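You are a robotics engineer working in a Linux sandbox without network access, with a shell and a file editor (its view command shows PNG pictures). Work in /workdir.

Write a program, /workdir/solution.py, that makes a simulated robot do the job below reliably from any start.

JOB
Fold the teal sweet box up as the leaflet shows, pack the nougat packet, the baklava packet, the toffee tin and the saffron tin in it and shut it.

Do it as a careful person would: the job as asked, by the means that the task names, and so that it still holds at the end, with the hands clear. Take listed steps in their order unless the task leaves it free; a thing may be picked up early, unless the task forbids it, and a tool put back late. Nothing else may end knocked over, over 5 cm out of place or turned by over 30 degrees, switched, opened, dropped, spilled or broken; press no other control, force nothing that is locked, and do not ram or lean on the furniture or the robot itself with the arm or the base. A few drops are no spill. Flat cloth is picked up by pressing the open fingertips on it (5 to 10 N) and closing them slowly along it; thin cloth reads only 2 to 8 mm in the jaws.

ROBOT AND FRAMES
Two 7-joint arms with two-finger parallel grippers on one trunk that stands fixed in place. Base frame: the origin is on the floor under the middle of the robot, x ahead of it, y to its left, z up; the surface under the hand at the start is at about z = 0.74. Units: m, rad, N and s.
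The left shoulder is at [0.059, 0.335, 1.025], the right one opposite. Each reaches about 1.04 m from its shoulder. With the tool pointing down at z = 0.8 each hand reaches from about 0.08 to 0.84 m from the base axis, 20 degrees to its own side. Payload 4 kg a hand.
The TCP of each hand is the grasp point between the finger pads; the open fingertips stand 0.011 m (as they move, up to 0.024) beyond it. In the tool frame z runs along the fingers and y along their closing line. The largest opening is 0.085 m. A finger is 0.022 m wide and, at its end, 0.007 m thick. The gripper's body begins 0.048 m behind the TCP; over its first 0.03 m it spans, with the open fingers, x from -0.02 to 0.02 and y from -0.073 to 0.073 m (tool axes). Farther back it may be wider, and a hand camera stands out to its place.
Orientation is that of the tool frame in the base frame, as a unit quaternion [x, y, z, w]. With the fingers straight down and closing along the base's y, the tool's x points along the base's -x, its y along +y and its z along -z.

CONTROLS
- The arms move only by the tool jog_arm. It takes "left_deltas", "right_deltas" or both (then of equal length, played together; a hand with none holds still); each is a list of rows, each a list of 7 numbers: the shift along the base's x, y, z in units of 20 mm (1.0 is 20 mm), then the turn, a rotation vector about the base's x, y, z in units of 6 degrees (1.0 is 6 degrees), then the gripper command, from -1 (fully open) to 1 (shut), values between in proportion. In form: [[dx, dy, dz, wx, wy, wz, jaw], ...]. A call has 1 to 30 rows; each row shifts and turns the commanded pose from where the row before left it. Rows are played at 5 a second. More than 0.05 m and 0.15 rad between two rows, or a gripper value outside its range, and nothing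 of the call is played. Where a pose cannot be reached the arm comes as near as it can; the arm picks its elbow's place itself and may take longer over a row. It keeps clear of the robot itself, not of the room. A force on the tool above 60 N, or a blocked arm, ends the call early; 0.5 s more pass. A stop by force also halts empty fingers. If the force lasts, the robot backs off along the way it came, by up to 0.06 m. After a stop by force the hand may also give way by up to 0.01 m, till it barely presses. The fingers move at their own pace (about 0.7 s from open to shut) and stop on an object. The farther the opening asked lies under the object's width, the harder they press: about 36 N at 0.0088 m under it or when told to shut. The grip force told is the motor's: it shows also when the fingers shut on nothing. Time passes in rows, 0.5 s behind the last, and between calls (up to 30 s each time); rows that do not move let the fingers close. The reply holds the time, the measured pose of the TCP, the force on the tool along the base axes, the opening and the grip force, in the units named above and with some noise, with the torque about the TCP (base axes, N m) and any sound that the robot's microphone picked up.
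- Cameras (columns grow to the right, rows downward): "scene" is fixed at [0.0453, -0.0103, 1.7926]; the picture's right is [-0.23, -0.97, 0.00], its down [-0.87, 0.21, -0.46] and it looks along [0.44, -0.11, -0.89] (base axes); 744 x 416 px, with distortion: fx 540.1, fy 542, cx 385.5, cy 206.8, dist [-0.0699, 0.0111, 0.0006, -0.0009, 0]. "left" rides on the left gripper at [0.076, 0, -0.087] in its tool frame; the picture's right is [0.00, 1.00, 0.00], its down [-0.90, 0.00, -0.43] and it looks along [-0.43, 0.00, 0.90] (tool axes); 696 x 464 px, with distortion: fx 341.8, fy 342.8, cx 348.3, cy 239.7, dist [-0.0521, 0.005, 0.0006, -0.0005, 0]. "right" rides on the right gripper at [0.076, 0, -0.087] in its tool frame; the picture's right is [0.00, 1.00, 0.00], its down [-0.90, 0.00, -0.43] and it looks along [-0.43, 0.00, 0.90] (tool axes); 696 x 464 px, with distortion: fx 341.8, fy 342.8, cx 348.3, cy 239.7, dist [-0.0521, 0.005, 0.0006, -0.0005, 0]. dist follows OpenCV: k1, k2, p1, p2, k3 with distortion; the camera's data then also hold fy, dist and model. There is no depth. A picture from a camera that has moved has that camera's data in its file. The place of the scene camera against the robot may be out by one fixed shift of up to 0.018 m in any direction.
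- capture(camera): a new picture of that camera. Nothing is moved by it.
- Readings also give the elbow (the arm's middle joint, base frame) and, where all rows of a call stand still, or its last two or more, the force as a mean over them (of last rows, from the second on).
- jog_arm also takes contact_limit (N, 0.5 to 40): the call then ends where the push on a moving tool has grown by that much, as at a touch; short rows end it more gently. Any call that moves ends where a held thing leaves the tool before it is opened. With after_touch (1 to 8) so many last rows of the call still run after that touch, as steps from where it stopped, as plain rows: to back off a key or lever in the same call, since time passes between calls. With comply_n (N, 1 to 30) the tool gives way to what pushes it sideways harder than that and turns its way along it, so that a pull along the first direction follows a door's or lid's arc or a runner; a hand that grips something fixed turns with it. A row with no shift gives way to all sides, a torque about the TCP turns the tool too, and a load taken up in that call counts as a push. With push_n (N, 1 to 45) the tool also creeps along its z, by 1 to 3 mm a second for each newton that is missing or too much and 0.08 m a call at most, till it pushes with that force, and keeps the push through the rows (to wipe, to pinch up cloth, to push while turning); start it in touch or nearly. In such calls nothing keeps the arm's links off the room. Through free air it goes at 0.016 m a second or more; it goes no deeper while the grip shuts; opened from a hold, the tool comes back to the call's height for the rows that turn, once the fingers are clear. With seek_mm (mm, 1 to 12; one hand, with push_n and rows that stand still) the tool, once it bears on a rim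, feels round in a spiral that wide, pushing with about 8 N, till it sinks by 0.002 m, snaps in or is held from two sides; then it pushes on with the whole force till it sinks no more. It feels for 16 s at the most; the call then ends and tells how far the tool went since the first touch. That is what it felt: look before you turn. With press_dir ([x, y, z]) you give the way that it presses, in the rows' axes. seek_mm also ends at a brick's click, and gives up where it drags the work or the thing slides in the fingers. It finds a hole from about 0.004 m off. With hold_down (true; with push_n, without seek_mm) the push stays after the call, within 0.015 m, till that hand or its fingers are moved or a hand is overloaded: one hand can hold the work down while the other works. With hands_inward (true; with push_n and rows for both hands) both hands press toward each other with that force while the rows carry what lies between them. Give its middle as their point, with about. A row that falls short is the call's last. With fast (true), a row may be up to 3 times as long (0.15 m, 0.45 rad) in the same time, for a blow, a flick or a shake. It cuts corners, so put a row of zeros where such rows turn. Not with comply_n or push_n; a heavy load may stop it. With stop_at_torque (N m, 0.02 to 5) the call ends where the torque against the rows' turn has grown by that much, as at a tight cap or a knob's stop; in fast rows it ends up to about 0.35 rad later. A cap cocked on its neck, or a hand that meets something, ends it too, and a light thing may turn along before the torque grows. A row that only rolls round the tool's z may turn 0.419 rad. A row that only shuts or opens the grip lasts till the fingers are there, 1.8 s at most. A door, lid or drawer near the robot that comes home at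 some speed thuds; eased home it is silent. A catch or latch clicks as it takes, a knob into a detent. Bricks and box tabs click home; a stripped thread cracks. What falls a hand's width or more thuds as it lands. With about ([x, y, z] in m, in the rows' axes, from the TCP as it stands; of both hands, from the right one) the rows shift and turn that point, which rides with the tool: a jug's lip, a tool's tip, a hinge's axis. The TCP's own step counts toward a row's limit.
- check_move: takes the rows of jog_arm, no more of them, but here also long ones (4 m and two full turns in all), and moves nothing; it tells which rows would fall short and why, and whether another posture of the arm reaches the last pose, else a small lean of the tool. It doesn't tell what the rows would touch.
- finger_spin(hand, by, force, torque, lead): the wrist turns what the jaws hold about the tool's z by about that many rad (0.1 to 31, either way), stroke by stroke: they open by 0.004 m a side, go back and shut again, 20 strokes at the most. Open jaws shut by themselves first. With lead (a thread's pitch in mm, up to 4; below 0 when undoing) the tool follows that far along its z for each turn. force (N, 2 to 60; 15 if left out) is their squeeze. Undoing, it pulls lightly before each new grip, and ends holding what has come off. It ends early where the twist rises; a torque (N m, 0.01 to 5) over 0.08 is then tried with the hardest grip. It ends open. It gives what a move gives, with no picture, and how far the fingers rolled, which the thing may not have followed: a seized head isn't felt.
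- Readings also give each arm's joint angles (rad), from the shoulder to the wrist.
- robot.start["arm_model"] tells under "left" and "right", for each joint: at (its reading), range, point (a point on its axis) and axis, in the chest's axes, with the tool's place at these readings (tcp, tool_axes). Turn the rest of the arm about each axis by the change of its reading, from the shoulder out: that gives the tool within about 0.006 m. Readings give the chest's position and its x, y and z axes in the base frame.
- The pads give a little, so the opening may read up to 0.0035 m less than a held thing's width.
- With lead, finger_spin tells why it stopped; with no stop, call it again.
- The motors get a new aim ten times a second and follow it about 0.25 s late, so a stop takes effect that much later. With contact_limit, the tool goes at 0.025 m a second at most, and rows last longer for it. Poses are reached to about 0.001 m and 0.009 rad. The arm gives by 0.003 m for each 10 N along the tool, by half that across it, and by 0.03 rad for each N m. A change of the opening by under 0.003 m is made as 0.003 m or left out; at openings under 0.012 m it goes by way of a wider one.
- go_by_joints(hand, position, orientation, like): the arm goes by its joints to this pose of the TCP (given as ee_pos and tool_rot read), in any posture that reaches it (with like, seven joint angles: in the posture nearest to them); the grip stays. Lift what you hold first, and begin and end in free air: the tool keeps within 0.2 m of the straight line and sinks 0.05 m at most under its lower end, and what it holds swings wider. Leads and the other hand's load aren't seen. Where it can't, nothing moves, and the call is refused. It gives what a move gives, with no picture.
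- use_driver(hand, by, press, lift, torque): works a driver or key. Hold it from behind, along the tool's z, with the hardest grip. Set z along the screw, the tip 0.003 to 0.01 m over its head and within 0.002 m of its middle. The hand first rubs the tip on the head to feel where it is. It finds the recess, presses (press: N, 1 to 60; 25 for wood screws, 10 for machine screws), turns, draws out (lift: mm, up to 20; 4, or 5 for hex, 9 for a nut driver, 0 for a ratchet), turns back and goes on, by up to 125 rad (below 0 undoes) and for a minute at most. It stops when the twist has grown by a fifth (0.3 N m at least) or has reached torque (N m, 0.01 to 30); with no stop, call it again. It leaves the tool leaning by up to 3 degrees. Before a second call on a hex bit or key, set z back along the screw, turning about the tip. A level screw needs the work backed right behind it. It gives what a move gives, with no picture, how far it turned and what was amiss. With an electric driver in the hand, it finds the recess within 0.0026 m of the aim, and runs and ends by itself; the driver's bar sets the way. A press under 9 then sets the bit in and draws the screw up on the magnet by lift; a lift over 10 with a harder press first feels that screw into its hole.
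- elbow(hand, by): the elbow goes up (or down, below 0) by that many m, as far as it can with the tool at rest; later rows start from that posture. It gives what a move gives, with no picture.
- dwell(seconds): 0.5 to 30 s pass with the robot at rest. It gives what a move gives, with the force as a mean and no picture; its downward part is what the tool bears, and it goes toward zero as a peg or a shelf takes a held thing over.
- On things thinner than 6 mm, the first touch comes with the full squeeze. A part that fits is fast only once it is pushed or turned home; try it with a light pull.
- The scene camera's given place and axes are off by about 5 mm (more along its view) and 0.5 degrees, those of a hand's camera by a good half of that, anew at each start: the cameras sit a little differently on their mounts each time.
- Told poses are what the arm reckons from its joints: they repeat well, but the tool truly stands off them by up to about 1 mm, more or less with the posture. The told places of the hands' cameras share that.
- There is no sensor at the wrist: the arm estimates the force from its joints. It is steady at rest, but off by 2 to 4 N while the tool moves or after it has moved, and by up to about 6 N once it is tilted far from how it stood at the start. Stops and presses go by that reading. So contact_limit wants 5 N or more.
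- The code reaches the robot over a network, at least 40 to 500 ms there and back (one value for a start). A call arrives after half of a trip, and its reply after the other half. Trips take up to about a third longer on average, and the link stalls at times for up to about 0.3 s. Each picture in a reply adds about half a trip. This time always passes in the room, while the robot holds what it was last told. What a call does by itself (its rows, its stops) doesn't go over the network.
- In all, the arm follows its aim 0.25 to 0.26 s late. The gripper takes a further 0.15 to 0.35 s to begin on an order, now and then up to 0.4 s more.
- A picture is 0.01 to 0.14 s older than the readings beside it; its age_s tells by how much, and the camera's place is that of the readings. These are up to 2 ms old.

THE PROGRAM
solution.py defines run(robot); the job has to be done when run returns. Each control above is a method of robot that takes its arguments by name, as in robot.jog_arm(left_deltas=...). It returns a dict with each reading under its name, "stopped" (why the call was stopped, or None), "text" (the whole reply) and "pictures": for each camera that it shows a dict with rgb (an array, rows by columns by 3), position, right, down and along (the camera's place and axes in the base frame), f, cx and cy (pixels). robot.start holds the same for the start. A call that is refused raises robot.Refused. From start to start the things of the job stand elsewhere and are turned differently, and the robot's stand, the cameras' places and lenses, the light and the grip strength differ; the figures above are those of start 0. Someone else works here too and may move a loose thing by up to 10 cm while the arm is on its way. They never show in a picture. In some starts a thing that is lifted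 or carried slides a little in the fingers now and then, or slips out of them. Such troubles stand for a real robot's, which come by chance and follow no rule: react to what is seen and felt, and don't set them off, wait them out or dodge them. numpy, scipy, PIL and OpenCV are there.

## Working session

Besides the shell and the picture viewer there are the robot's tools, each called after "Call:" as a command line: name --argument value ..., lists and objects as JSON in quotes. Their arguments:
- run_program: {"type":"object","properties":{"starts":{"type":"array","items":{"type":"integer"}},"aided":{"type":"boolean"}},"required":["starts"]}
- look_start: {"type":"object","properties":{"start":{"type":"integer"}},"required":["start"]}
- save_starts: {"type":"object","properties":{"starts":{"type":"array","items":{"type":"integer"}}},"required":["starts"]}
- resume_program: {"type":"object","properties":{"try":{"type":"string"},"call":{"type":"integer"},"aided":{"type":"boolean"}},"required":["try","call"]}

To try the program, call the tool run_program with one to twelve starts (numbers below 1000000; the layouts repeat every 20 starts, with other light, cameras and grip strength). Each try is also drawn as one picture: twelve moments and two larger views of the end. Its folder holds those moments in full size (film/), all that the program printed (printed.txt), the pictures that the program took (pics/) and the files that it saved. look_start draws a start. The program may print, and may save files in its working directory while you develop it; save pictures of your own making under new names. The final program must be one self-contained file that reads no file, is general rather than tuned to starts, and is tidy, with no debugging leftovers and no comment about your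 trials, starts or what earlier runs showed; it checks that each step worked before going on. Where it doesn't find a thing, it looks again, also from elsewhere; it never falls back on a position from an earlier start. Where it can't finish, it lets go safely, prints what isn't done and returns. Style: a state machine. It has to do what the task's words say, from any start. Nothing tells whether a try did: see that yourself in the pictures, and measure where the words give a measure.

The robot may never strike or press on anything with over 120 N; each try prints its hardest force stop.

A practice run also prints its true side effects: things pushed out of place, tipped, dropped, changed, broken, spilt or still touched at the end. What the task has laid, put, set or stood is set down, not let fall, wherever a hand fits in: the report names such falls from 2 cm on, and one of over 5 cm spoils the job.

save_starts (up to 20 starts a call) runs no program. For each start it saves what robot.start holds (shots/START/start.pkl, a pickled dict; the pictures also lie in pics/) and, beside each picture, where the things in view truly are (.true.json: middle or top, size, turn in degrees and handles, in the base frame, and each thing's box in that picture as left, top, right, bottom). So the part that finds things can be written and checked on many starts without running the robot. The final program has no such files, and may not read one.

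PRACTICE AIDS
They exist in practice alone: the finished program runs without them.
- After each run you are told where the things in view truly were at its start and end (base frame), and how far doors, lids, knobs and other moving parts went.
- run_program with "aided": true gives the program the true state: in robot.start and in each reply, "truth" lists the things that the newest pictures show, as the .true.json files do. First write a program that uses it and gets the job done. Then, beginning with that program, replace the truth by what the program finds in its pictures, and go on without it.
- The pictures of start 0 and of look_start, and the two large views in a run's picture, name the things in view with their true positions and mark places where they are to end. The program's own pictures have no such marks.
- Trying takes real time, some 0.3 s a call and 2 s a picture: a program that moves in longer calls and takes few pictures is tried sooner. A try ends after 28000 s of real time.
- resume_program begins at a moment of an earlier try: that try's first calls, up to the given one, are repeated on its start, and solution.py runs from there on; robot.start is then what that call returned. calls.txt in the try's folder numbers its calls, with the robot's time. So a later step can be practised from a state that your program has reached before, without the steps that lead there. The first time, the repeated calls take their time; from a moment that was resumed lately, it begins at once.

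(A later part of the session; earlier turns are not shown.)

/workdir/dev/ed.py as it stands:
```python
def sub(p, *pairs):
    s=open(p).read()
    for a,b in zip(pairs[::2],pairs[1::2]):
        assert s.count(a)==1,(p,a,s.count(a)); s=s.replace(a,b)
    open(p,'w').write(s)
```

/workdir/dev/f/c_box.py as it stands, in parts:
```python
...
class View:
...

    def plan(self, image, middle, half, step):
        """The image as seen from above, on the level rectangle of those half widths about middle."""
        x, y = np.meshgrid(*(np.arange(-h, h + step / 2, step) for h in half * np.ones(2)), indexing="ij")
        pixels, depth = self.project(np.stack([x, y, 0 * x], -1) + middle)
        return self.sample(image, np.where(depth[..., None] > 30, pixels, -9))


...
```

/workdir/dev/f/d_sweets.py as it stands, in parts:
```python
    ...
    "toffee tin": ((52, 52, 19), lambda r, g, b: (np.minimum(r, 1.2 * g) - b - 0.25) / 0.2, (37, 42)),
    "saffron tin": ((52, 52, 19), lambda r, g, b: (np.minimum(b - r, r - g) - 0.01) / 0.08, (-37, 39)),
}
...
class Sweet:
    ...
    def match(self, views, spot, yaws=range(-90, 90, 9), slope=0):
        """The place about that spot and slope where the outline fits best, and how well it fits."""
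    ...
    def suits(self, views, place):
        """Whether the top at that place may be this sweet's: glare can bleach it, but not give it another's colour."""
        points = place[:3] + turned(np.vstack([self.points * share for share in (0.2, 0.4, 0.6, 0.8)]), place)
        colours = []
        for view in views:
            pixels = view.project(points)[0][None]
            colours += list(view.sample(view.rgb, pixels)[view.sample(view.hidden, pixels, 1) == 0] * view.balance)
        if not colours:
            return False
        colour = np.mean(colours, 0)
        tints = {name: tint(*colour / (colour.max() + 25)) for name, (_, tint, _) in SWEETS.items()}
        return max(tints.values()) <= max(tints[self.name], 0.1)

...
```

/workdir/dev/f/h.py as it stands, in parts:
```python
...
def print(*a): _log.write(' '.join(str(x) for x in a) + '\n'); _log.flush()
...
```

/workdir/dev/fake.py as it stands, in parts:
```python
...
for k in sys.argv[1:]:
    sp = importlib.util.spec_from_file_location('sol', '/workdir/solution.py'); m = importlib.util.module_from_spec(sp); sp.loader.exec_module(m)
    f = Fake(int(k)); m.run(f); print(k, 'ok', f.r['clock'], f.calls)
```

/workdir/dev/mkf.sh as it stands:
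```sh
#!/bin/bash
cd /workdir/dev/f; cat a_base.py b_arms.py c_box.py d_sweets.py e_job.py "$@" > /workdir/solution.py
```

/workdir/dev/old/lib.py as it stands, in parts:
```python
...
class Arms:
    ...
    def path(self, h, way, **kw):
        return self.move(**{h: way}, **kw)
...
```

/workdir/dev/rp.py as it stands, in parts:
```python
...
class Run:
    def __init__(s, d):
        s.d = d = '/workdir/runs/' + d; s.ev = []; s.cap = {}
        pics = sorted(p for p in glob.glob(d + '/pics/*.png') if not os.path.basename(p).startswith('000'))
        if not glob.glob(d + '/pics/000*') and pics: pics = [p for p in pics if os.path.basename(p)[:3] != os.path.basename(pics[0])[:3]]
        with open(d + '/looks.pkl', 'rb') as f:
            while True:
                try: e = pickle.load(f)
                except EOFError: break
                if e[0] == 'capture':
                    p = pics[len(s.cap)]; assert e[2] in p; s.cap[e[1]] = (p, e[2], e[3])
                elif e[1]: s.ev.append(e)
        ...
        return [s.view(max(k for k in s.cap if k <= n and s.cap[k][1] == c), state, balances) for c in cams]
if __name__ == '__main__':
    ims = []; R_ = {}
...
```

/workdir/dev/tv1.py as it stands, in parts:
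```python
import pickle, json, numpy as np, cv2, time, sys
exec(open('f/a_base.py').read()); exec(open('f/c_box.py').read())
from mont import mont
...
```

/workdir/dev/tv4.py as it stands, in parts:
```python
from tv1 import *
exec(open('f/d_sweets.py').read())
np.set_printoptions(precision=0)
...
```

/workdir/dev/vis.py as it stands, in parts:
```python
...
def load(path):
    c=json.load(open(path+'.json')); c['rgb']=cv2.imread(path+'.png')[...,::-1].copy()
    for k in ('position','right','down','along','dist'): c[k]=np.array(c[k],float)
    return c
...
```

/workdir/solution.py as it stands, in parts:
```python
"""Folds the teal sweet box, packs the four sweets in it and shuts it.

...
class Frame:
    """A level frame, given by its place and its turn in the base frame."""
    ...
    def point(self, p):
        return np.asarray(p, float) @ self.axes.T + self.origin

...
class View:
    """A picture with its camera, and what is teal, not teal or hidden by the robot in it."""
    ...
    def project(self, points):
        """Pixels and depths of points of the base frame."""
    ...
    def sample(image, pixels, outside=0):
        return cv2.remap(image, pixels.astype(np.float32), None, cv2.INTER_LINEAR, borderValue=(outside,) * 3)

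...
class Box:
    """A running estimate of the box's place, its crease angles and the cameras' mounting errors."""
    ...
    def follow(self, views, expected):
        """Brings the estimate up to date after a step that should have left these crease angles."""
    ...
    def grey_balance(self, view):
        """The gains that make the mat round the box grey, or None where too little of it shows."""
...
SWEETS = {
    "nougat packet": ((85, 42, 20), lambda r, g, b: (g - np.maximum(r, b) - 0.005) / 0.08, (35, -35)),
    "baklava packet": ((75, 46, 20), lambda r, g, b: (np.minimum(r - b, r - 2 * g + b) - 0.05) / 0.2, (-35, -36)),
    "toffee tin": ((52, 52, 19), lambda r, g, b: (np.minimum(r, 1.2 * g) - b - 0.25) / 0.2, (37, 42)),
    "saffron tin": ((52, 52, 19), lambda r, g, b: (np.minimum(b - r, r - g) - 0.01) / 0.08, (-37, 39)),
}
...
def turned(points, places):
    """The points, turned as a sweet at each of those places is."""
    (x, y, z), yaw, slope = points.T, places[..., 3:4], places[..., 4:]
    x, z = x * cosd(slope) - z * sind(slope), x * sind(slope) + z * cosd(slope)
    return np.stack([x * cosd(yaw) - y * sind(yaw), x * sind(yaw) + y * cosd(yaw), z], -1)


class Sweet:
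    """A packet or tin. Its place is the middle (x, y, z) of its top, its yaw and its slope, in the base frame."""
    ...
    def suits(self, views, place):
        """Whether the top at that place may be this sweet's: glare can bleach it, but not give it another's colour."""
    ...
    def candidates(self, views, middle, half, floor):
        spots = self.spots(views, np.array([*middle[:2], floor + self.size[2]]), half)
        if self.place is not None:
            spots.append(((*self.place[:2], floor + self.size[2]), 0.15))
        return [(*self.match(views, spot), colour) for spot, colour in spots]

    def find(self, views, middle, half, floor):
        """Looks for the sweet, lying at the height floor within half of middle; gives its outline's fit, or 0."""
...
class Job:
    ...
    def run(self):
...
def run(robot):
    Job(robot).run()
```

View /workdir/tmp/m.png

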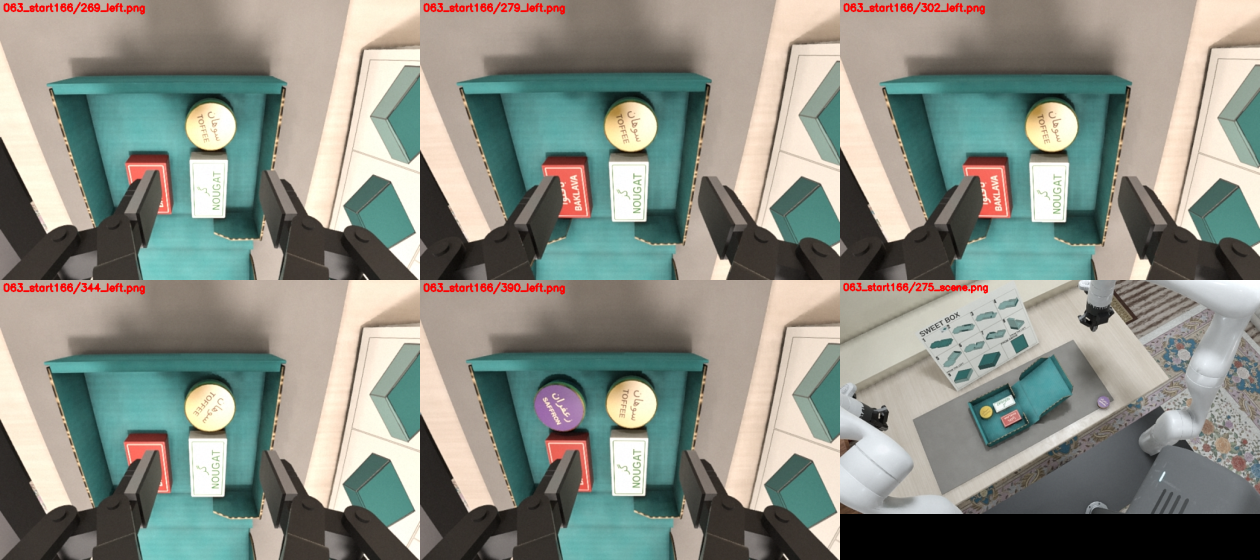

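```bash
cd /workdir/dev; cat > gl.py <<'E'
"""Offline: the in-box check on saved pictures of a clean run."""
import sys,os,json,glob,cv2,numpy as np,importlib.util
sp=importlib.util.spec_from_file_location('sol',os.environ.get('SOL','/workdir/solution.py')); m=importlib.util.module_from_spec(sp); sp.loader.exec_module(m)
def view(p):
    d=json.load(open(p[:-4]+'.json')); d['rgb']=cv2.imread(p)[...,::-1].copy()
    return m.View(p.split('_')[-1][:-4],d,np.array([[0,0,-5000.,1]]))
def balances(d,x,y,yaw):
    P=sorted(glob.glob(d+'/pics/*.png')); i=[k for k,p in enumerate(P) if 'scene' in p and not os.path.basename(p).startswith('000')][0]
    V=[view(p) for p in P[i:i+3]]; b=m.Box(); b.state[:4]=x,y,744,yaw; b.follow(V,{})
    return {v.name:b.grey_balance(v) for v in V}
if __name__=='__main__':
    d='/workdir/runs/063_start166'; B=balances(d,462,139,-1); print(B)
    mid=np.array([464,140,744.])
    for n in (269,279,292,302,318,328,344,377,390):
        v=view(f'{d}/pics/{n}_left.png'); v.balance=B['left']; s=m.Sweet('toffee tin'); s.place=np.array([502,181,766,88,0.])
        out=[]
        for place,fit,col in s.candidates([v],mid,92,747):
            pts=place[:3]+m.turned(np.vstack([s.points*k for k in (.2,.4,.6,.8)]),place); c=v.sample(v.rgb,v.project(pts)[0][None])[0]
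            cb=(c*v.balance).mean(0); t={k[:3]:round(float(f(*cb/(cb.max()+25))),2) for k,(_,f,_) in m.SWEETS.items()}
            out.append(f'{place[:2].round()} fit {fit:.2f} col {col:.2f} suits {s.suits([v],place)} raw {c.mean(0).round()} clip {(c.max(1)>248).mean():.2f} {t}')
        print(n,round(s.find([v],mid,92,747),2),*out,sep='\n   ')
E
python3 gl.py
```

```text
{'scene': array([0.9903382, 0.9903382, 1.0199006], dtype=float32), 'left': array([0.92432433, 1.0058824 , 1.0822785 ], dtype=float32), 'right': array([1.0070922 , 0.97931033, 1.0142857 ], dtype=float32)}
269
   0
   [503. 183.] fit 0.57 col 0.15 suits False raw [248. 240. 209.] clip 0.75 {'nou': 0.52, 'bak': -0.77, 'tof': -1.2, 'saf': -0.71}
279
   0.58
   [503. 186.] fit 0.39 col 0.08 suits True raw [240. 223. 180.] clip 0.68 {'nou': 0.08, 'bak': -0.89, 'tof': -0.72, 'saf': -1.46}
   [503. 183.] fit 0.58 col 0.15 suits True raw [240. 223. 180.] clip 0.63 {'nou': 0.09, 'bak': -0.91, 'tof': -0.71, 'saf': -1.48}
292
   0
   [503. 184.] fit 0.57 col 0.15 suits False raw [245. 233. 193.] clip 0.72 {'nou': 0.34, 'bak': -0.91, 'tof': -0.91, 'saf': -0.96}
302
   0
   [503. 186.] fit 0.49 col 0.07 suits False raw [241. 226. 186.] clip 0.66 {'nou': 0.18, 'bak': -0.87, 'tof': -0.83, 'saf': -1.19}
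   [503. 184.] fit 0.60 col 0.15 suits False raw [240. 226. 185.] clip 0.64 {'nou': 0.2, 'bak': -0.9, 'tof': -0.81, 'saf': -1.21}
318
   0
   [503. 180.] fit 0.56 col 0.15 suits False raw [245. 234. 192.] clip 0.76 {'nou': 0.35, 'bak': -0.95, 'tof': -0.88, 'saf': -1.04}
328
   0
   [526. 210.] fit 0.22 col 0.05 suits False raw [67. 97. 84.] clip 0.10 {'nou': 0.62, 'bak': -1.98, 'tof': -2.44, 'saf': -3.77}
   [504. 180.] fit 0.63 col 0.15 suits False raw [250. 239. 168.] clip 0.81 {'nou': 0.42, 'bak': -1.55, 'tof': -0.33, 'saf': -2.41}
344
   0
   [502. 180.] fit 0.55 col 0.15 suits False raw [248. 239. 204.] clip 0.77 {'nou': 0.49, 'bak': -0.85, 'tof': -1.09, 'saf': -0.68}
377
   0.63
   [503. 182.] fit 0.48 col 0.09 suits True raw [244. 218. 144.] clip 0.72 {'nou': -0.41, 'bak': -1.36, 'tof': 0.14, 'saf': -3.59}
   [504. 180.] fit 0.63 col 0.15 suits True raw [246. 220. 147.] clip 0.71 {'nou': -0.34, 'bak': -1.37, 'tof': 0.09, 'saf': -3.49}
390
   0
   [503. 183.] fit 0.58 col 0.15 suits False raw [241. 225. 184.] clip 0.62 {'nou': 0.11, 'bak': -0.87, 'tof': -0.77, 'saf': -1.32}
```

```bash
cd /workdir/dev; python3 - <<'E'
from ed import sub
sub('f/c_box.py','''    def plan(self, image, middle, half, step):''','''    def colours(self, pixels):
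        """The colours at those pixels without the camera's cast; a channel that is burnt out stays the brightest."""
        raw = self.sample(self.rgb, pixels)
        balanced = raw * self.balance
        return np.where(raw > 245, balanced.max(-1, keepdims=True), balanced)

    def plan(self, image, middle, half, step):''')
sub('f/d_sweets.py','''            colours += list(view.sample(view.rgb, pixels)[view.sample(view.hidden, pixels, 1) == 0] * view.balance)''',
'''            colours += list(view.colours(pixels)[view.sample(view.hidden, pixels, 1) == 0])''')
E
./mkf.sh; awk 'length>120{print FILENAME": "FNR}' /workdir/solution.py; python3 gl.py | grep -v '^   \[' | tr '\n' ' '; echo
cat > gl2.py <<'E'
"""Old and new in-box check on the pictures of clean runs: the right sweet, and the wrong ones at its place."""
import glob,os,pickle,importlib.util,numpy as np,gl,json
from multiprocessing import Pool
sp=importlib.util.spec_from_file_location('old','/workdir/dev/old/f062/solution.py'); o=importlib.util.module_from_spec(sp); sp.loader.exec_module(o)
m=gl.m
def box(k):
    t={t['name']:t for t in pickle.load(open(f'/workdir/shots/{k%20}/start.pkl','rb')).get('truth',[])} if False else None
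    T=json.load(open(sorted(glob.glob(f'/workdir/shots/{k%20}/pics/*scene*.true.json'))[0])); T=T if isinstance(T,list) else T.get('things',T)
    t=[t for t in T if t['name']=='teal sweet box'][0]; return t['centre'][0]*1000,t['centre'][1]*1000,t['yaw']%360-180
def one(d):
    x,y,yaw=box(int(d.split('start')[1])); B=gl.balances(d,x,y,yaw); P=sorted(glob.glob(d+'/pics/*.png')); res=[]
    idx=[k for k in range(2,len(P)-1) if 'scene' not in P[k] and 'scene' in P[k+1] and 'scene' in P[k-2] and P[k-1][-9:]==P[k][-9:]]
    F=m.Frame(x+1.5,y,744,yaw)
    for k in idx[-2:]:
        v=gl.view(P[k]); 
        if B[v.name] is not None: v.balance=B[v.name]
        for n in list(m.SWEETS)[:3]+(['saffron tin'] if k==idx[-1] else []):
            s=m.Sweet(n); place,fit=s.match([v],F.point([*s.slot,3+s.size[2]]),[yaw+90])
            if fit<0.4: continue
            for q in m.SWEETS:
                a,b=o.Sweet(q),m.Sweet(q); a.points=b.points=s.points
                res.append((d[-3:],n[:3],q[:3],bool(a.suits([v],place)),bool(b.suits([v],place))))
    return res
if __name__=='__main__':
    D=sorted(sum((glob.glob(f'/workdir/runs/{r}_*') for r in ('046','057','058','062','063')),[]))
    def safe(d):
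        try: return one(d)
        except Exception as e: print(d,repr(e)); return []
    R=sum(map(safe,D),[])
    right=[r for r in R if r[1]==r[2]]; wrong=[r for r in R if r[1]!=r[2]]
    print('right',len(right),'accepted old',sum(r[3] for r in right),'new',sum(r[4] for r in right))
    print('wrong',len(wrong),'accepted old',sum(r[3] for r in wrong),'new',sum(r[4] for r in wrong))
    print('changed',[r for r in R if r[3]!=r[4]]); print('rejected',[r for r in right if not r[4]])
E
time python3 gl2.py 2>&1 | tail -12 | cut -c1-900
```

```text
{'scene': array([0.9903382, 0.9903382, 1.0199006], dtype=float32), 'left': array([0.92432433, 1.0058824 , 1.0822785 ], dtype=float32), 'right': array([1.0070922 , 0.97931033, 1.0142857 ], dtype=float32)} 269    0.57 279    0.58 292    0.57 302    0.6 318    0.56 328    0.63 344    0.55 377    0.63 390    0.58 
right 375 accepted old 374 new 375
wrong 1125 accepted old 394 new 342
changed [('100', 'nou', 'bak', True, False), ('100', 'nou', 'tof', True, False), ('100', 'nou', 'saf', True, False), ('100', 'nou', 'bak', True, False), ('100', 'nou', 'tof', True, False), ('100', 'nou', 'saf', True, False), ('101', 'nou', 'bak', True, False), ('101', 'nou', 'tof', True, False), ('101', 'nou', 'saf', True, False), ('102', 'nou', 'bak', True, False), ('102', 'nou', 'tof', True, False), ('102', 'nou', 'saf', True, False), ('103', 'nou', 'bak', True, False), ('103', 'nou', 'tof', True, False), ('103', 'nou', 'saf', True, False), ('107', 'nou', 'bak', True, False), ('107', 'nou', 'tof', True, False), ('107', 'nou', 'saf', True, False), ('115', 'nou', 'bak', True, False), ('115', 'nou', 'tof', True, False), ('115', 'nou', 'saf', True, False), ('118', 'nou', 'bak', True, False), ('118', 'nou', 'tof', True, False), ('118', 'nou', 'saf', True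, False), ('123', 'nou', 'bak', False
rejected []
real	0m54.982s
user	0m51.018s
sys	0m1.699s
```

```bash
cd /workdir/dev; python3 fake2.py 0 7 | grep -v '^$'; mkdir -p old/f064; cp f/{a_base,b_arms,c_box,d_sweets,e_job}.py old/f064/; cp /workdir/solution.py old/f064/; diff old/f062/solution.py /workdir/solution.py
```

```text
The box is folded, packed and shut.
0 ok 381.5 152 (291, 'r', 'land2', -180) (690, 'l', 'approach', 180)
The box is folded, packed and shut.
7 ok 381.0 152 (413, 'l', 'approach', 180) (729, 'l', 'run', 180)
387a388,393
>     def colours(self, pixels):
>         """The colours at those pixels without the camera's cast; a channel that is burnt out stays the brightest."""
>         raw = self.sample(self.rgb, pixels)
>         balanced = raw * self.balance
>         return np.where(raw > 245, balanced.max(-1, keepdims=True), balanced)
> 
780c786
<             colours += list(view.sample(view.rgb, pixels)[view.sample(view.hidden, pixels, 1) == 0] * view.balance)
---
>             colours += list(view.colours(pixels)[view.sample(view.hidden, pixels, 1) == 0])
```

Call:
run_program --starts '[166,152,155,157,160,163,164,167,168,171,185,189]'

```text
start 166: the program ran to its end; ended at 547 s after 300 calls; force stops 0; side effects: none; picture: runs/064_start166/film.png
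truly, at the start (base frame, m): teal sweet box middle [0.462, 0.139, 0.745], turned 179.0 degrees; nougat packet middle [0.449, 0.523, 0.75], turned 88.0 degrees; teal sweet box inside top [0.462, 0.137, 0.747], turned 179.0 degrees; baklava packet middle [0.594, -0.228, 0.754], turned -132.0 degrees; toffee tin middle [0.306, 0.348, 0.753], turned -168.0 degrees; saffron tin middle [0.296, -0.258, 0.753], turned -161.0 degrees; teal sweet box inner wall middle [0.465, 0.309, 0.745], turned to 0.0 degrees (shut 90.0, open 0.0); teal sweet box left front ear middle [0.585, 0.254, 0.745], turned to -0.0 degrees (shut 90.0, open 0.0); teal sweet box wall top middle [0.465, 0.282, 0.745], turned to -0.0 degrees (shut 90.0, open 0.0); teal sweet box right lid wing middle [0.347, -0.088, 0.745], turned to 0.0 degrees (shut 90.0, open 0.0); teal sweet box front wall middle [0.464, 0.255, 0.745], turned to -0.0 degrees (shut 90.0, open 0.0); teal sweet box right back ear middle [0.34, 0.026, 0.745], turned to 0.0 degrees (shut 90.0, open 0.0); teal sweet box lid middle [0.458, -0.087, 0.745], turned to 0.0 degrees (shut 90.0, open 0.0); teal sweet box back wall middle [0.46, 0.023, 0.745], turned to -0.0 degrees (shut 90.0, open 0.0); grey work mat middle [0.461, 0.079, 0.742], turned -91.0 degrees; teal sweet box lid flap middle [0.456, -0.193, 0.745], turned to 0.0 degrees (shut 90.0, open 0.0)
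truly, at the end (base frame, m): teal sweet box middle [0.463, 0.144, 0.745], turned 178.0 degrees; teal sweet box inside top [0.463, 0.142, 0.747], turned 178.0 degrees; teal sweet box wall top middle [0.465, 0.232, 0.793], turned to 91.2 degrees (shut 90.0, open 0.0); teal sweet box front wall middle [0.466, 0.236, 0.77], turned to 89.4 degrees (shut 90.0, open 0.0); teal sweet box inner wall middle [0.465, 0.229, 0.77], turned to 88.0 degrees (shut 90.0, open 0.0); teal sweet box lid flap middle [0.465, 0.224, 0.77], turned to 85.9 degrees (shut 90.0, open 0.0); teal sweet box back wall middle [0.46, 0.051, 0.77], turned to 87.4 degrees (shut 90.0, open 0.0); teal sweet box left back ear middle [0.53, 0.053, 0.77], turned to 89.4 degrees (shut 90.0, open 0.0); teal sweet box lid middle [0.463, 0.137, 0.792], turned to 93.8 degrees (shut 90.0, open 0.0); grey work mat middle [0.461, 0.079, 0.742], turned -91.0 degrees; teal sweet box left side middle [0.56, 0.141, 0.77], turned to 89.4 degrees (shut 90.0, open 0.0); teal sweet box left lid wing middle [0.555, 0.137, 0.773], turned to 87.8 degrees (shut 90.0, open 0.0); teal sweet box right lid wing middle [0.37, 0.142, 0.773], turned to 87.8 degrees (shut 90.0, open 0.0); teal sweet box right side middle [0.366, 0.147, 0.77], turned to 89.4 degrees (shut 90.0, open 0.0); box leaflet middle [0.769, 0.047, 0.873], turned -86.0 degrees
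truly, parts that move: teal sweet box inner wall turns from 90 (shut) to 0 (open) degrees: 0 at the start, 0 to 121.6 on the way, 88 at the end; teal sweet box left front ear turns from 90 (shut) to 0 (open) degrees: -0 at the start, -0 to 167 on the way, 89.6 at the end; teal sweet box wall top turns from 90 (shut) to 0 (open) degrees: -0 at the start, -0 to 92.6 on the way, 91.2 at the end; teal sweet box right lid wing turns from 90 (shut) to 0 (open) degrees: 0 at the start, 0 to 90 on the way, 87.8 at the end; teal sweet box front wall turns from 90 (shut) to 0 (open) degrees: -0 at the start, -0 to 91.5 on the way, 89.4 at the end; teal sweet box right back ear turns from 90 (shut) to 0 (open) degrees: 0 at the start, 0 to 172 on the way, 89.4 at the end; teal sweet box lid turns from 90 (shut) to 0 (open) degrees: 0 at the start, -4.1 to 93.8 on the way, 93.8 at the end; teal sweet box back wall turns from 90 (shut) to 0 (open) degrees: -0 at the start, -0.1 to 90.5 on the way, 87.4 at the end
The box is folded, packed and shut.

start 152: the program ran to its end; ended at 464 s after 299 calls; force stops 0; side effects: none; picture: runs/064_start152/film.png
truly, at the start (base frame, m): teal sweet box middle [0.604, -0.018, 0.745], turned 179.0 degrees; nougat packet middle [0.676, 0.24, 0.754], turned -173.0 degrees; teal sweet box inside top [0.604, -0.02, 0.747], turned 179.0 degrees; baklava packet middle [0.442, -0.459, 0.754], turned 76.0 degrees; toffee tin middle [0.686, 0.327, 0.752], turned 65.0 degrees; saffron tin middle [0.727, -0.403, 0.753], turned -64.0 degrees; teal sweet box lid flap middle [0.599, -0.351, 0.745], turned to 0.0 degrees (shut 90.0, open 0.0); teal sweet box lid middle [0.6, -0.245, 0.745], turned to 0.0 degrees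 (shut 90.0, open 0.0); teal sweet box right lid wing middle [0.489, -0.246, 0.745], turned to 0.0 degrees (shut 90.0, open 0.0); teal sweet box left lid wing middle [0.711, -0.249, 0.745], turned to 0.0 degrees (shut 90.0, open 0.0); teal sweet box back wall middle [0.602, -0.134, 0.745], turned to -0.0 degrees (shut 90.0, open 0.0); teal sweet box right back ear middle [0.481, -0.132, 0.745], turned to 0.0 degrees (shut 90.0, open 0.0); teal sweet box right front ear middle [0.485, 0.101, 0.745], turned to -0.0 degrees (shut 90.0, open 0.0); grey work mat middle [0.603, -0.078, 0.742], turned -91.0 degrees; teal sweet box right side middle [0.483, -0.016, 0.745], turned to 0.0 degrees (shut 90.0, open 0.0); teal sweet box left back ear middle [0.722, -0.135, 0.745], turned to 0.0 degrees (shut 90.0, open 0.0)
truly, at the end (base frame, m): teal sweet box middle [0.604, -0.019, 0.745], turned 179.0 degrees; teal sweet box inside top [0.604, -0.021, 0.747], turned 179.0 degrees; teal sweet box wall top middle [0.607, 0.069, 0.793], turned to 93.5 degrees (shut 90.0, open 0.0); teal sweet box front wall middle [0.607, 0.072, 0.77], turned to 89.4 degrees (shut 90.0, open 0.0); teal sweet box inner wall middle [0.607, 0.065, 0.77], turned to 85.7 degrees (shut 90.0, open 0.0); teal sweet box lid flap middle [0.606, 0.061, 0.77], turned to 85.9 degrees (shut 90.0, open 0.0); teal sweet box back wall middle [0.602, -0.112, 0.77], turned to 87.4 degrees (shut 90.0, open 0.0); teal sweet box left back ear middle [0.672, -0.11, 0.77], turned to 89.4 degrees (shut 90.0, open 0.0); teal sweet box lid middle [0.604, -0.027, 0.792], turned to 93.8 degrees (shut 90.0, open 0.0); teal sweet box left side middle [0.701, -0.022, 0.77], turned to 89.5 degrees (shut 90.0, open 0.0);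 teal sweet box left lid wing middle [0.697, -0.026, 0.773], turned to 87.8 degrees (shut 90.0, open 0.0); grey work mat middle [0.603, -0.078, 0.742], turned -91.0 degrees; teal sweet box right lid wing middle [0.512, -0.022, 0.773], turned to 87.8 degrees (shut 90.0, open 0.0); teal sweet box right side middle [0.508, -0.017, 0.77], turned to 89.6 degrees (shut 90.0, open 0.0); box leaflet middle [0.923, -0.082, 0.873], turned -94.0 degrees
truly, parts that move: teal sweet box lid flap turns from 90 (shut) to 0 (open) degrees: 0 at the start, 0 to 99.1 on the way, 85.9 at the end; teal sweet box lid turns from 90 (shut) to 0 (open) degrees: 0 at the start, -1 to 93.8 on the way, 93.8 at the end; teal sweet box right lid wing turns from 90 (shut) to 0 (open) degrees: 0 at the start, 0 to 89.4 on the way, 87.8 at the end; teal sweet box left lid wing turns from 90 (shut) to 0 (open) degrees: 0 at the start, 0 to 87.8 on the way, 87.8 at the end; teal sweet box back wall turns from 90 (shut) to 0 (open) degrees: -0 at the start, -0 to 90.5 on the way, 87.4 at the end; teal sweet box right back ear turns from 90 (shut) to 0 (open) degrees: 0 at the start, 0 to 172 on the way, 89.4 at the end; teal sweet box right front ear turns from 90 (shut) to 0 (open) degrees: -0 at the start, -0 to 169.5 on the way, 89.6 at the end; teal sweet box right side turns from 90 (shut) to 0 (open) degrees: 0 at the start, 0 to 90.3 on the way, 89.6 at the end
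The box is folded, packed and shut.

start 155: the program ran to its end; ended at 453 s after 312 calls; force stops 0; side effects: none; picture: runs/064_start155/film.png
truly, at the start (base frame, m): teal sweet box middle [0.534, 0.099, 0.745], turned 179.0 degrees; nougat packet middle [0.413, 0.364, 0.754], turned 73.0 degrees; teal sweet box inside top [0.534, 0.097, 0.747], turned 179.0 degrees; baklava packet middle [0.492, -0.365, 0.753], turned -175.0 degrees; toffee tin middle [0.563, 0.536, 0.749], turned -66.0 degrees; saffron tin middle [0.659, -0.321, 0.753], turned 0.0 degrees; teal sweet box inner wall middle [0.536, 0.269, 0.745], turned to 0.0 degrees (shut 90.0, open 0.0); teal sweet box wall top middle [0.536, 0.242, 0.745], turned to -0.0 degrees (shut 90.0, open 0.0); teal sweet box front wall middle [0.535, 0.215, 0.745], turned to -0.0 degrees (shut 90.0, open 0.0); teal sweet box right front ear middle [0.415, 0.217, 0.745], turned to -0.0 degrees (shut 90.0, open 0.0); teal sweet box left front ear middle [0.656, 0.215, 0.745], turned to -0.0 degrees (shut 90.0, open 0.0); teal sweet box lid middle [0.532, -0.128, 0.745], turned to 0.0 degrees (shut 90.0, open 0.0); teal sweet box lid flap middle [0.531, -0.234, 0.745], turned to 0.0 degrees (shut 90.0, open 0.0); teal sweet box right lid wing middle [0.421, -0.13, 0.745], turned to 0.0 degrees (shut 90.0, open 0.0); teal sweet box left lid wing middle [0.643, -0.132, 0.745], turned to 0.0 degrees (shut 90.0, open 0.0); teal sweet box back wall middle [0.533, -0.017, 0.745], turned to -0.0 degrees (shut 90.0, open 0.0)
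truly, at the end (base frame, m): teal sweet box middle [0.533, 0.097, 0.745], turned 180.0 degrees; teal sweet box inside top [0.533, 0.095, 0.747], turned 180.0 degrees; teal sweet box wall top middle [0.534, 0.185, 0.793], turned to 92.2 degrees (shut 90.0, open 0.0); teal sweet box front wall middle [0.534, 0.189, 0.77], turned to 89.4 degrees (shut 90.0, open 0.0); teal sweet box inner wall middle [0.534, 0.181, 0.77], turned to 86.9 degrees (shut 90.0, open 0.0); teal sweet box lid flap middle [0.534, 0.177, 0.77], turned to 85.8 degrees (shut 90.0, open 0.0); teal sweet box back wall middle [0.533, 0.004, 0.77], turned to 87.4 degrees (shut 90.0, open 0.0); teal sweet box left back ear middle [0.602, 0.008, 0.77], turned to 89.4 degrees (shut 90.0, open 0.0); teal sweet box lid middle [0.533, 0.09, 0.791], turned to 93.9 degrees (shut 90.0, open 0.0); teal sweet box left side middle [0.63, 0.096, 0.77], turned to 89.4 degrees (shut 90.0, open 0.0); teal sweet box left lid wing middle [0.626, 0.092, 0.773], turned to 87.8 degrees (shut 90.0, open 0.0); grey work mat middle [0.534, 0.039, 0.742], turned -91.0 degrees; teal sweet box right lid wing middle [0.44, 0.093, 0.773], turned to 87.8 degrees (shut 90.0, open 0.0); teal sweet box right side middle [0.436, 0.097, 0.77], turned to 89.4 degrees (shut 90.0, open 0.0); box leaflet middle [0.855, 0.089, 0.873], turned -96.0 degrees
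truly, parts that move: teal sweet box inner wall turns from 90 (shut) to 0 (open) degrees: 0 at the start, -1.4 to 109.3 on the way, 86.9 at the end; teal sweet box wall top turns from 90 (shut) to 0 (open) degrees: -0 at the start, -0 to 114.9 on the way, 92.2 at the end; teal sweet box front wall turns from 90 (shut) to 0 (open) degrees: -0 at the start, -0 to 90.6 on the way, 89.4 at the end; teal sweet box right front ear turns from 90 (shut) to 0 (open) degrees: -0 at the start, -0 to 172 on the way, 89.6 at the end; teal sweet box left front ear turns from 90 (shut) to 0 (open) degrees: -0 at the start, -0 to 165.8 on the way, 89.6 at the end; teal sweet box lid turns from 90 (shut) to 0 (open) degrees: 0 at the start, -1.6 to 93.9 on the way, 93.9 at the end; teal sweet box lid flap turns from 90 (shut) to 0 (open) degrees: 0 at the start, 0 to 101.4 on the way, 85.8 at the end; teal sweet box right lid wing turns from 90 (shut) to 0 (open) degrees: 0 at the start, 0 to 89.6 on the way, 87.8 at the end
Setback in packing the sweets: the fingers didn't get the nougat packet
The box is folded, packed and shut.

start 157: the program ran to its end; ended at 516 s after 300 calls; force stops 0; side effects: none; picture: runs/064_start157/film.png
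truly, at the start (base frame, m): teal sweet box middle [0.498, -0.003, 0.745], turned 177.0 degrees; nougat packet middle [0.568, 0.36, 0.752], turned -80.0 degrees; teal sweet box inside top [0.498, -0.004, 0.747], turned 177.0 degrees; baklava packet middle [0.602, -0.432, 0.754], turned -140.0 degrees; toffee tin middle [0.436, 0.307, 0.753], turned 52.0 degrees; saffron tin middle [0.394, -0.463, 0.752], turned 168.0 degrees; teal sweet box inner wall middle [0.506, 0.167, 0.745], turned to 0.0 degrees (shut 90.0, open 0.0); teal sweet box wall top middle [0.505, 0.14, 0.745], turned to -0.0 degrees (shut 90.0, open 0.0); teal sweet box front wall middle [0.503, 0.113, 0.745], turned to -0.0 degrees (shut 90.0, open 0.0); teal sweet box right front ear middle [0.383, 0.12, 0.745], turned to -0.0 degrees (shut 90.0, open 0.0); teal sweet box left front ear middle [0.624, 0.109, 0.745], turned to -0.0 degrees (shut 90.0, open 0.0); teal sweet box lid middle [0.488, -0.229, 0.745], turned to 0.0 degrees (shut 90.0, open 0.0); teal sweet box lid flap middle [0.483, -0.335, 0.745], turned to 0.0 degrees (shut 90.0, open 0.0); teal sweet box right lid wing middle [0.377, -0.227, 0.745], turned to 0.0 degrees (shut 90.0, open 0.0); teal sweet box left lid wing middle [0.598, -0.237, 0.745], turned to 0.0 degrees (shut 90.0, open 0.0); teal sweet box back wall middle [0.493, -0.118, 0.745], turned to -0.0 degrees (shut 90.0, open 0.0)
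truly, at the end (base frame, m): teal sweet box middle [0.499, -0.003, 0.745], turned 177.0 degrees; teal sweet box wall top middle [0.504, 0.085, 0.793], turned to 92.1 degrees (shut 90.0, open 0.0); teal sweet box front wall middle [0.505, 0.088, 0.77], turned to 89.4 degrees (shut 90.0, open 0.0); teal sweet box inner wall middle [0.504, 0.081, 0.77], turned to 87.0 degrees (shut 90.0, open 0.0); teal sweet box lid flap middle [0.504, 0.077, 0.77], turned to 85.8 degrees (shut 90.0, open 0.0); teal sweet box back wall middle [0.494, -0.096, 0.77], turned to 87.4 degrees (shut 90.0, open 0.0); teal sweet box left back ear middle [0.563, -0.096, 0.77], turned to 89.4 degrees (shut 90.0, open 0.0); teal sweet box lid middle [0.499, -0.011, 0.792], turned to 93.8 degrees (shut 90.0, open 0.0); teal sweet box left side middle [0.596, -0.009, 0.77], turned to 89.4 degrees (shut 90.0, open 0.0); grey work mat middle [0.495, -0.062, 0.742], turned -93.0 degrees; teal sweet box left lid wing middle [0.591, -0.013, 0.773], turned to 87.8 degrees (shut 90.0, open 0.0); teal sweet box right lid wing middle [0.406, -0.002, 0.773], turned to 87.8 degrees (shut 90.0, open 0.0); teal sweet box right side middle [0.403, 0.002, 0.77], turned to 89.4 degrees (shut 90.0, open 0.0); box leaflet middle [0.821, -0.046, 0.873], turned -94.0 degrees
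truly, parts that move: teal sweet box inner wall turns from 90 (shut) to 0 (open) degrees: 0 at the start, 0 to 123.6 on the way, 87 at the end; teal sweet box wall top turns from 90 (shut) to 0 (open) degrees: -0 at the start, -0 to 94 on the way, 92.1 at the end; teal sweet box front wall turns from 90 (shut) to 0 (open) degrees: -0 at the start, -0 to 92.1 on the way, 89.4 at the end; teal sweet box right front ear turns from 90 (shut) to 0 (open) degrees: -0 at the start, -0 to 172 on the way, 89.6 at the end; teal sweet box left front ear turns from 90 (shut) to 0 (open) degrees: -0 at the start, -0 to 162.6 on the way, 89.6 at the end; teal sweet box lid turns from 90 (shut) to 0 (open) degrees: 0 at the start, -5.5 to 93.8 on the way, 93.8 at the end; teal sweet box lid flap turns from 90 (shut) to 0 (open) degrees: 0 at the start, 0 to 98.5 on the way, 85.8 at the end; teal sweet box right lid wing turns from 90 (shut) to 0 (open) degrees: 0 at the start, 0 to 89.6 on the way, 87.8 at the end
The box is folded, packed and shut.

start 160: the program ran to its end; ended at 438 s after 306 calls; force stops 0; side effects: none; picture: runs/064_start160/film.png
truly, at the start (base frame, m): teal sweet box middle [0.493, -0.027, 0.745], turned 178.0 degrees; nougat packet middle [0.588, 0.276, 0.754], turned -2.0 degrees; teal sweet box inside top [0.493, -0.029, 0.747], turned 178.0 degrees; baklava packet middle [0.361, -0.489, 0.753], turned -121.0 degrees; toffee tin middle [0.412, 0.365, 0.749], turned 15.0 degrees; saffron tin middle [0.612, -0.437, 0.753], turned -107.0 degrees; teal sweet box inner wall middle [0.498, 0.143, 0.745], turned to 0.0 degrees (shut 90.0, open 0.0); teal sweet box wall top middle [0.497, 0.116, 0.745], turned to -0.0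 degrees (shut 90.0, open 0.0); teal sweet box right front ear middle [0.376, 0.094, 0.745], turned to -0.0 degrees (shut 90.0, open 0.0); teal sweet box front wall middle [0.496, 0.089, 0.745], turned to -0.0 degrees (shut 90.0, open 0.0); teal sweet box lid middle [0.486, -0.253, 0.745], turned to 0.0 degrees (shut 90.0, open 0.0); teal sweet box lid flap middle [0.482, -0.359, 0.745], turned to 0.0 degrees (shut 90.0, open 0.0); teal sweet box right lid wing middle [0.375, -0.253, 0.745], turned to 0.0 degrees (shut 90.0, open 0.0); teal sweet box right side middle [0.372, -0.023, 0.745], turned to 0.0 degrees (shut 90.0, open 0.0); teal sweet box left lid wing middle [0.596, -0.26, 0.745], turned to 0.0 degrees (shut 90.0, open 0.0); teal sweet box left front ear middle [0.617, 0.086, 0.745], turned to -0.0 degrees (shut 90.0, open 0.0)
truly, at the end (base frame, m): teal sweet box middle [0.493, -0.027, 0.745], turned 178.0 degrees; teal sweet box inside top [0.493, -0.028, 0.747], turned 178.0 degrees; teal sweet box wall top middle [0.496, 0.062, 0.794], turned to 89.7 degrees (shut 90.0, open 0.0); teal sweet box front wall middle [0.496, 0.065, 0.77], turned to 89.4 degrees (shut 90.0, open 0.0); teal sweet box inner wall middle [0.496, 0.058, 0.77], turned to 89.5 degrees (shut 90.0, open 0.0); teal sweet box lid flap middle [0.495, 0.054, 0.771], turned to 86.1 degrees (shut 90.0, open 0.0); teal sweet box back wall middle [0.49, -0.119, 0.77], turned to 87.4 degrees (shut 90.0, open 0.0); teal sweet box left back ear middle [0.56, -0.117, 0.77], turned to 89.5 degrees (shut 90.0, open 0.0); teal sweet box lid middle [0.493, -0.034, 0.792], turned to 93.6 degrees (shut 90.0, open 0.0); teal sweet box left side middle [0.59, -0.03, 0.77], turned to 89.3 degrees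 (shut 90.0, open 0.0); teal sweet box left lid wing middle [0.585, -0.034, 0.773], turned to 87.7 degrees (shut 90.0, open 0.0); grey work mat middle [0.491, -0.087, 0.742], turned -92.0 degrees; teal sweet box right lid wing middle [0.4, -0.028, 0.773], turned to 87.7 degrees (shut 90.0, open 0.0); teal sweet box right side middle [0.396, -0.023, 0.77], turned to 89.4 degrees (shut 90.0, open 0.0); box leaflet middle [0.794, -0.11, 0.873], turned -91.0 degrees
truly, parts that move: teal sweet box inner wall turns from 90 (shut) to 0 (open) degrees: 0 at the start, 0 to 121.4 on the way, 89.5 at the end; teal sweet box wall top turns from 90 (shut) to 0 (open) degrees: -0 at the start, -0 to 91 on the way, 89.7 at the end; teal sweet box right front ear turns from 90 (shut) to 0 (open) degrees: -0 at the start, -0 to 172 on the way, 89.6 at the end; teal sweet box front wall turns from 90 (shut) to 0 (open) degrees: -0 at the start, -0 to 92 on the way, 89.4 at the end; teal sweet box lid turns from 90 (shut) to 0 (open) degrees: 0 at the start, -2.2 to 93.6 on the way, 93.6 at the end; teal sweet box lid flap turns from 90 (shut) to 0 (open) degrees: 0 at the start, 0 to 101.4 on the way, 86.1 at the end; teal sweet box right lid wing turns from 90 (shut) to 0 (open) degrees: 0 at the start, 0 to 90.2 on the way, 87.7 at the end; teal sweet box right side turns from 90 (shut) to 0 (open) degrees: 0 at the start, 0 to 89.4 on the way, 89.4 at the end
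The box is folded, packed and shut.

start 163: the program ran to its end; ended at 608 s after 306 calls; force stops 0; side effects: none; picture: runs/064_start163/film.png
truly, at the start (base frame, m): teal sweet box middle [0.461, 0.033, 0.745], turned 180.0 degrees; nougat packet middle [0.528, 0.401, 0.752], turned 55.0 degrees; teal sweet box inside top [0.461, 0.031, 0.747], turned 180.0 degrees; baklava packet middle [0.358, -0.403, 0.754], turned -55.0 degrees; toffee tin middle [0.428, 0.268, 0.753], turned 12.0 degrees; saffron tin middle [0.56, -0.407, 0.753], turned 102.0 degrees; teal sweet box lid middle [0.461, -0.193, 0.745], turned to 0.0 degrees (shut 90.0, open 0.0); teal sweet box left lid wing middle [0.571, -0.197, 0.745], turned to 0.0 degrees (shut 90.0, open 0.0); teal sweet box lid flap middle [0.46, -0.299, 0.745], turned to 0.0 degrees (shut 90.0, open 0.0); teal sweet box back wall middle [0.461, -0.083, 0.745], turned to -0.0 degrees (shut 90.0, open 0.0); teal sweet box left back ear middle [0.581, -0.083, 0.745], turned to 0.0 degrees (shut 90.0, open 0.0); teal sweet box right lid wing middle [0.35, -0.196, 0.745], turned to 0.0 degrees (shut 90.0, open 0.0); grey work mat middle [0.461, -0.027, 0.742], turned -90.0 degrees; teal sweet box right back ear middle [0.34, -0.082, 0.745], turned to 0.0 degrees (shut 90.0, open 0.0); teal sweet box front wall middle [0.461, 0.149, 0.745], turned to -0.0 degrees (shut 90.0, open 0.0); teal sweet box wall top middle [0.461, 0.176, 0.745], turned to -0.0 degrees (shut 90.0, open 0.0)
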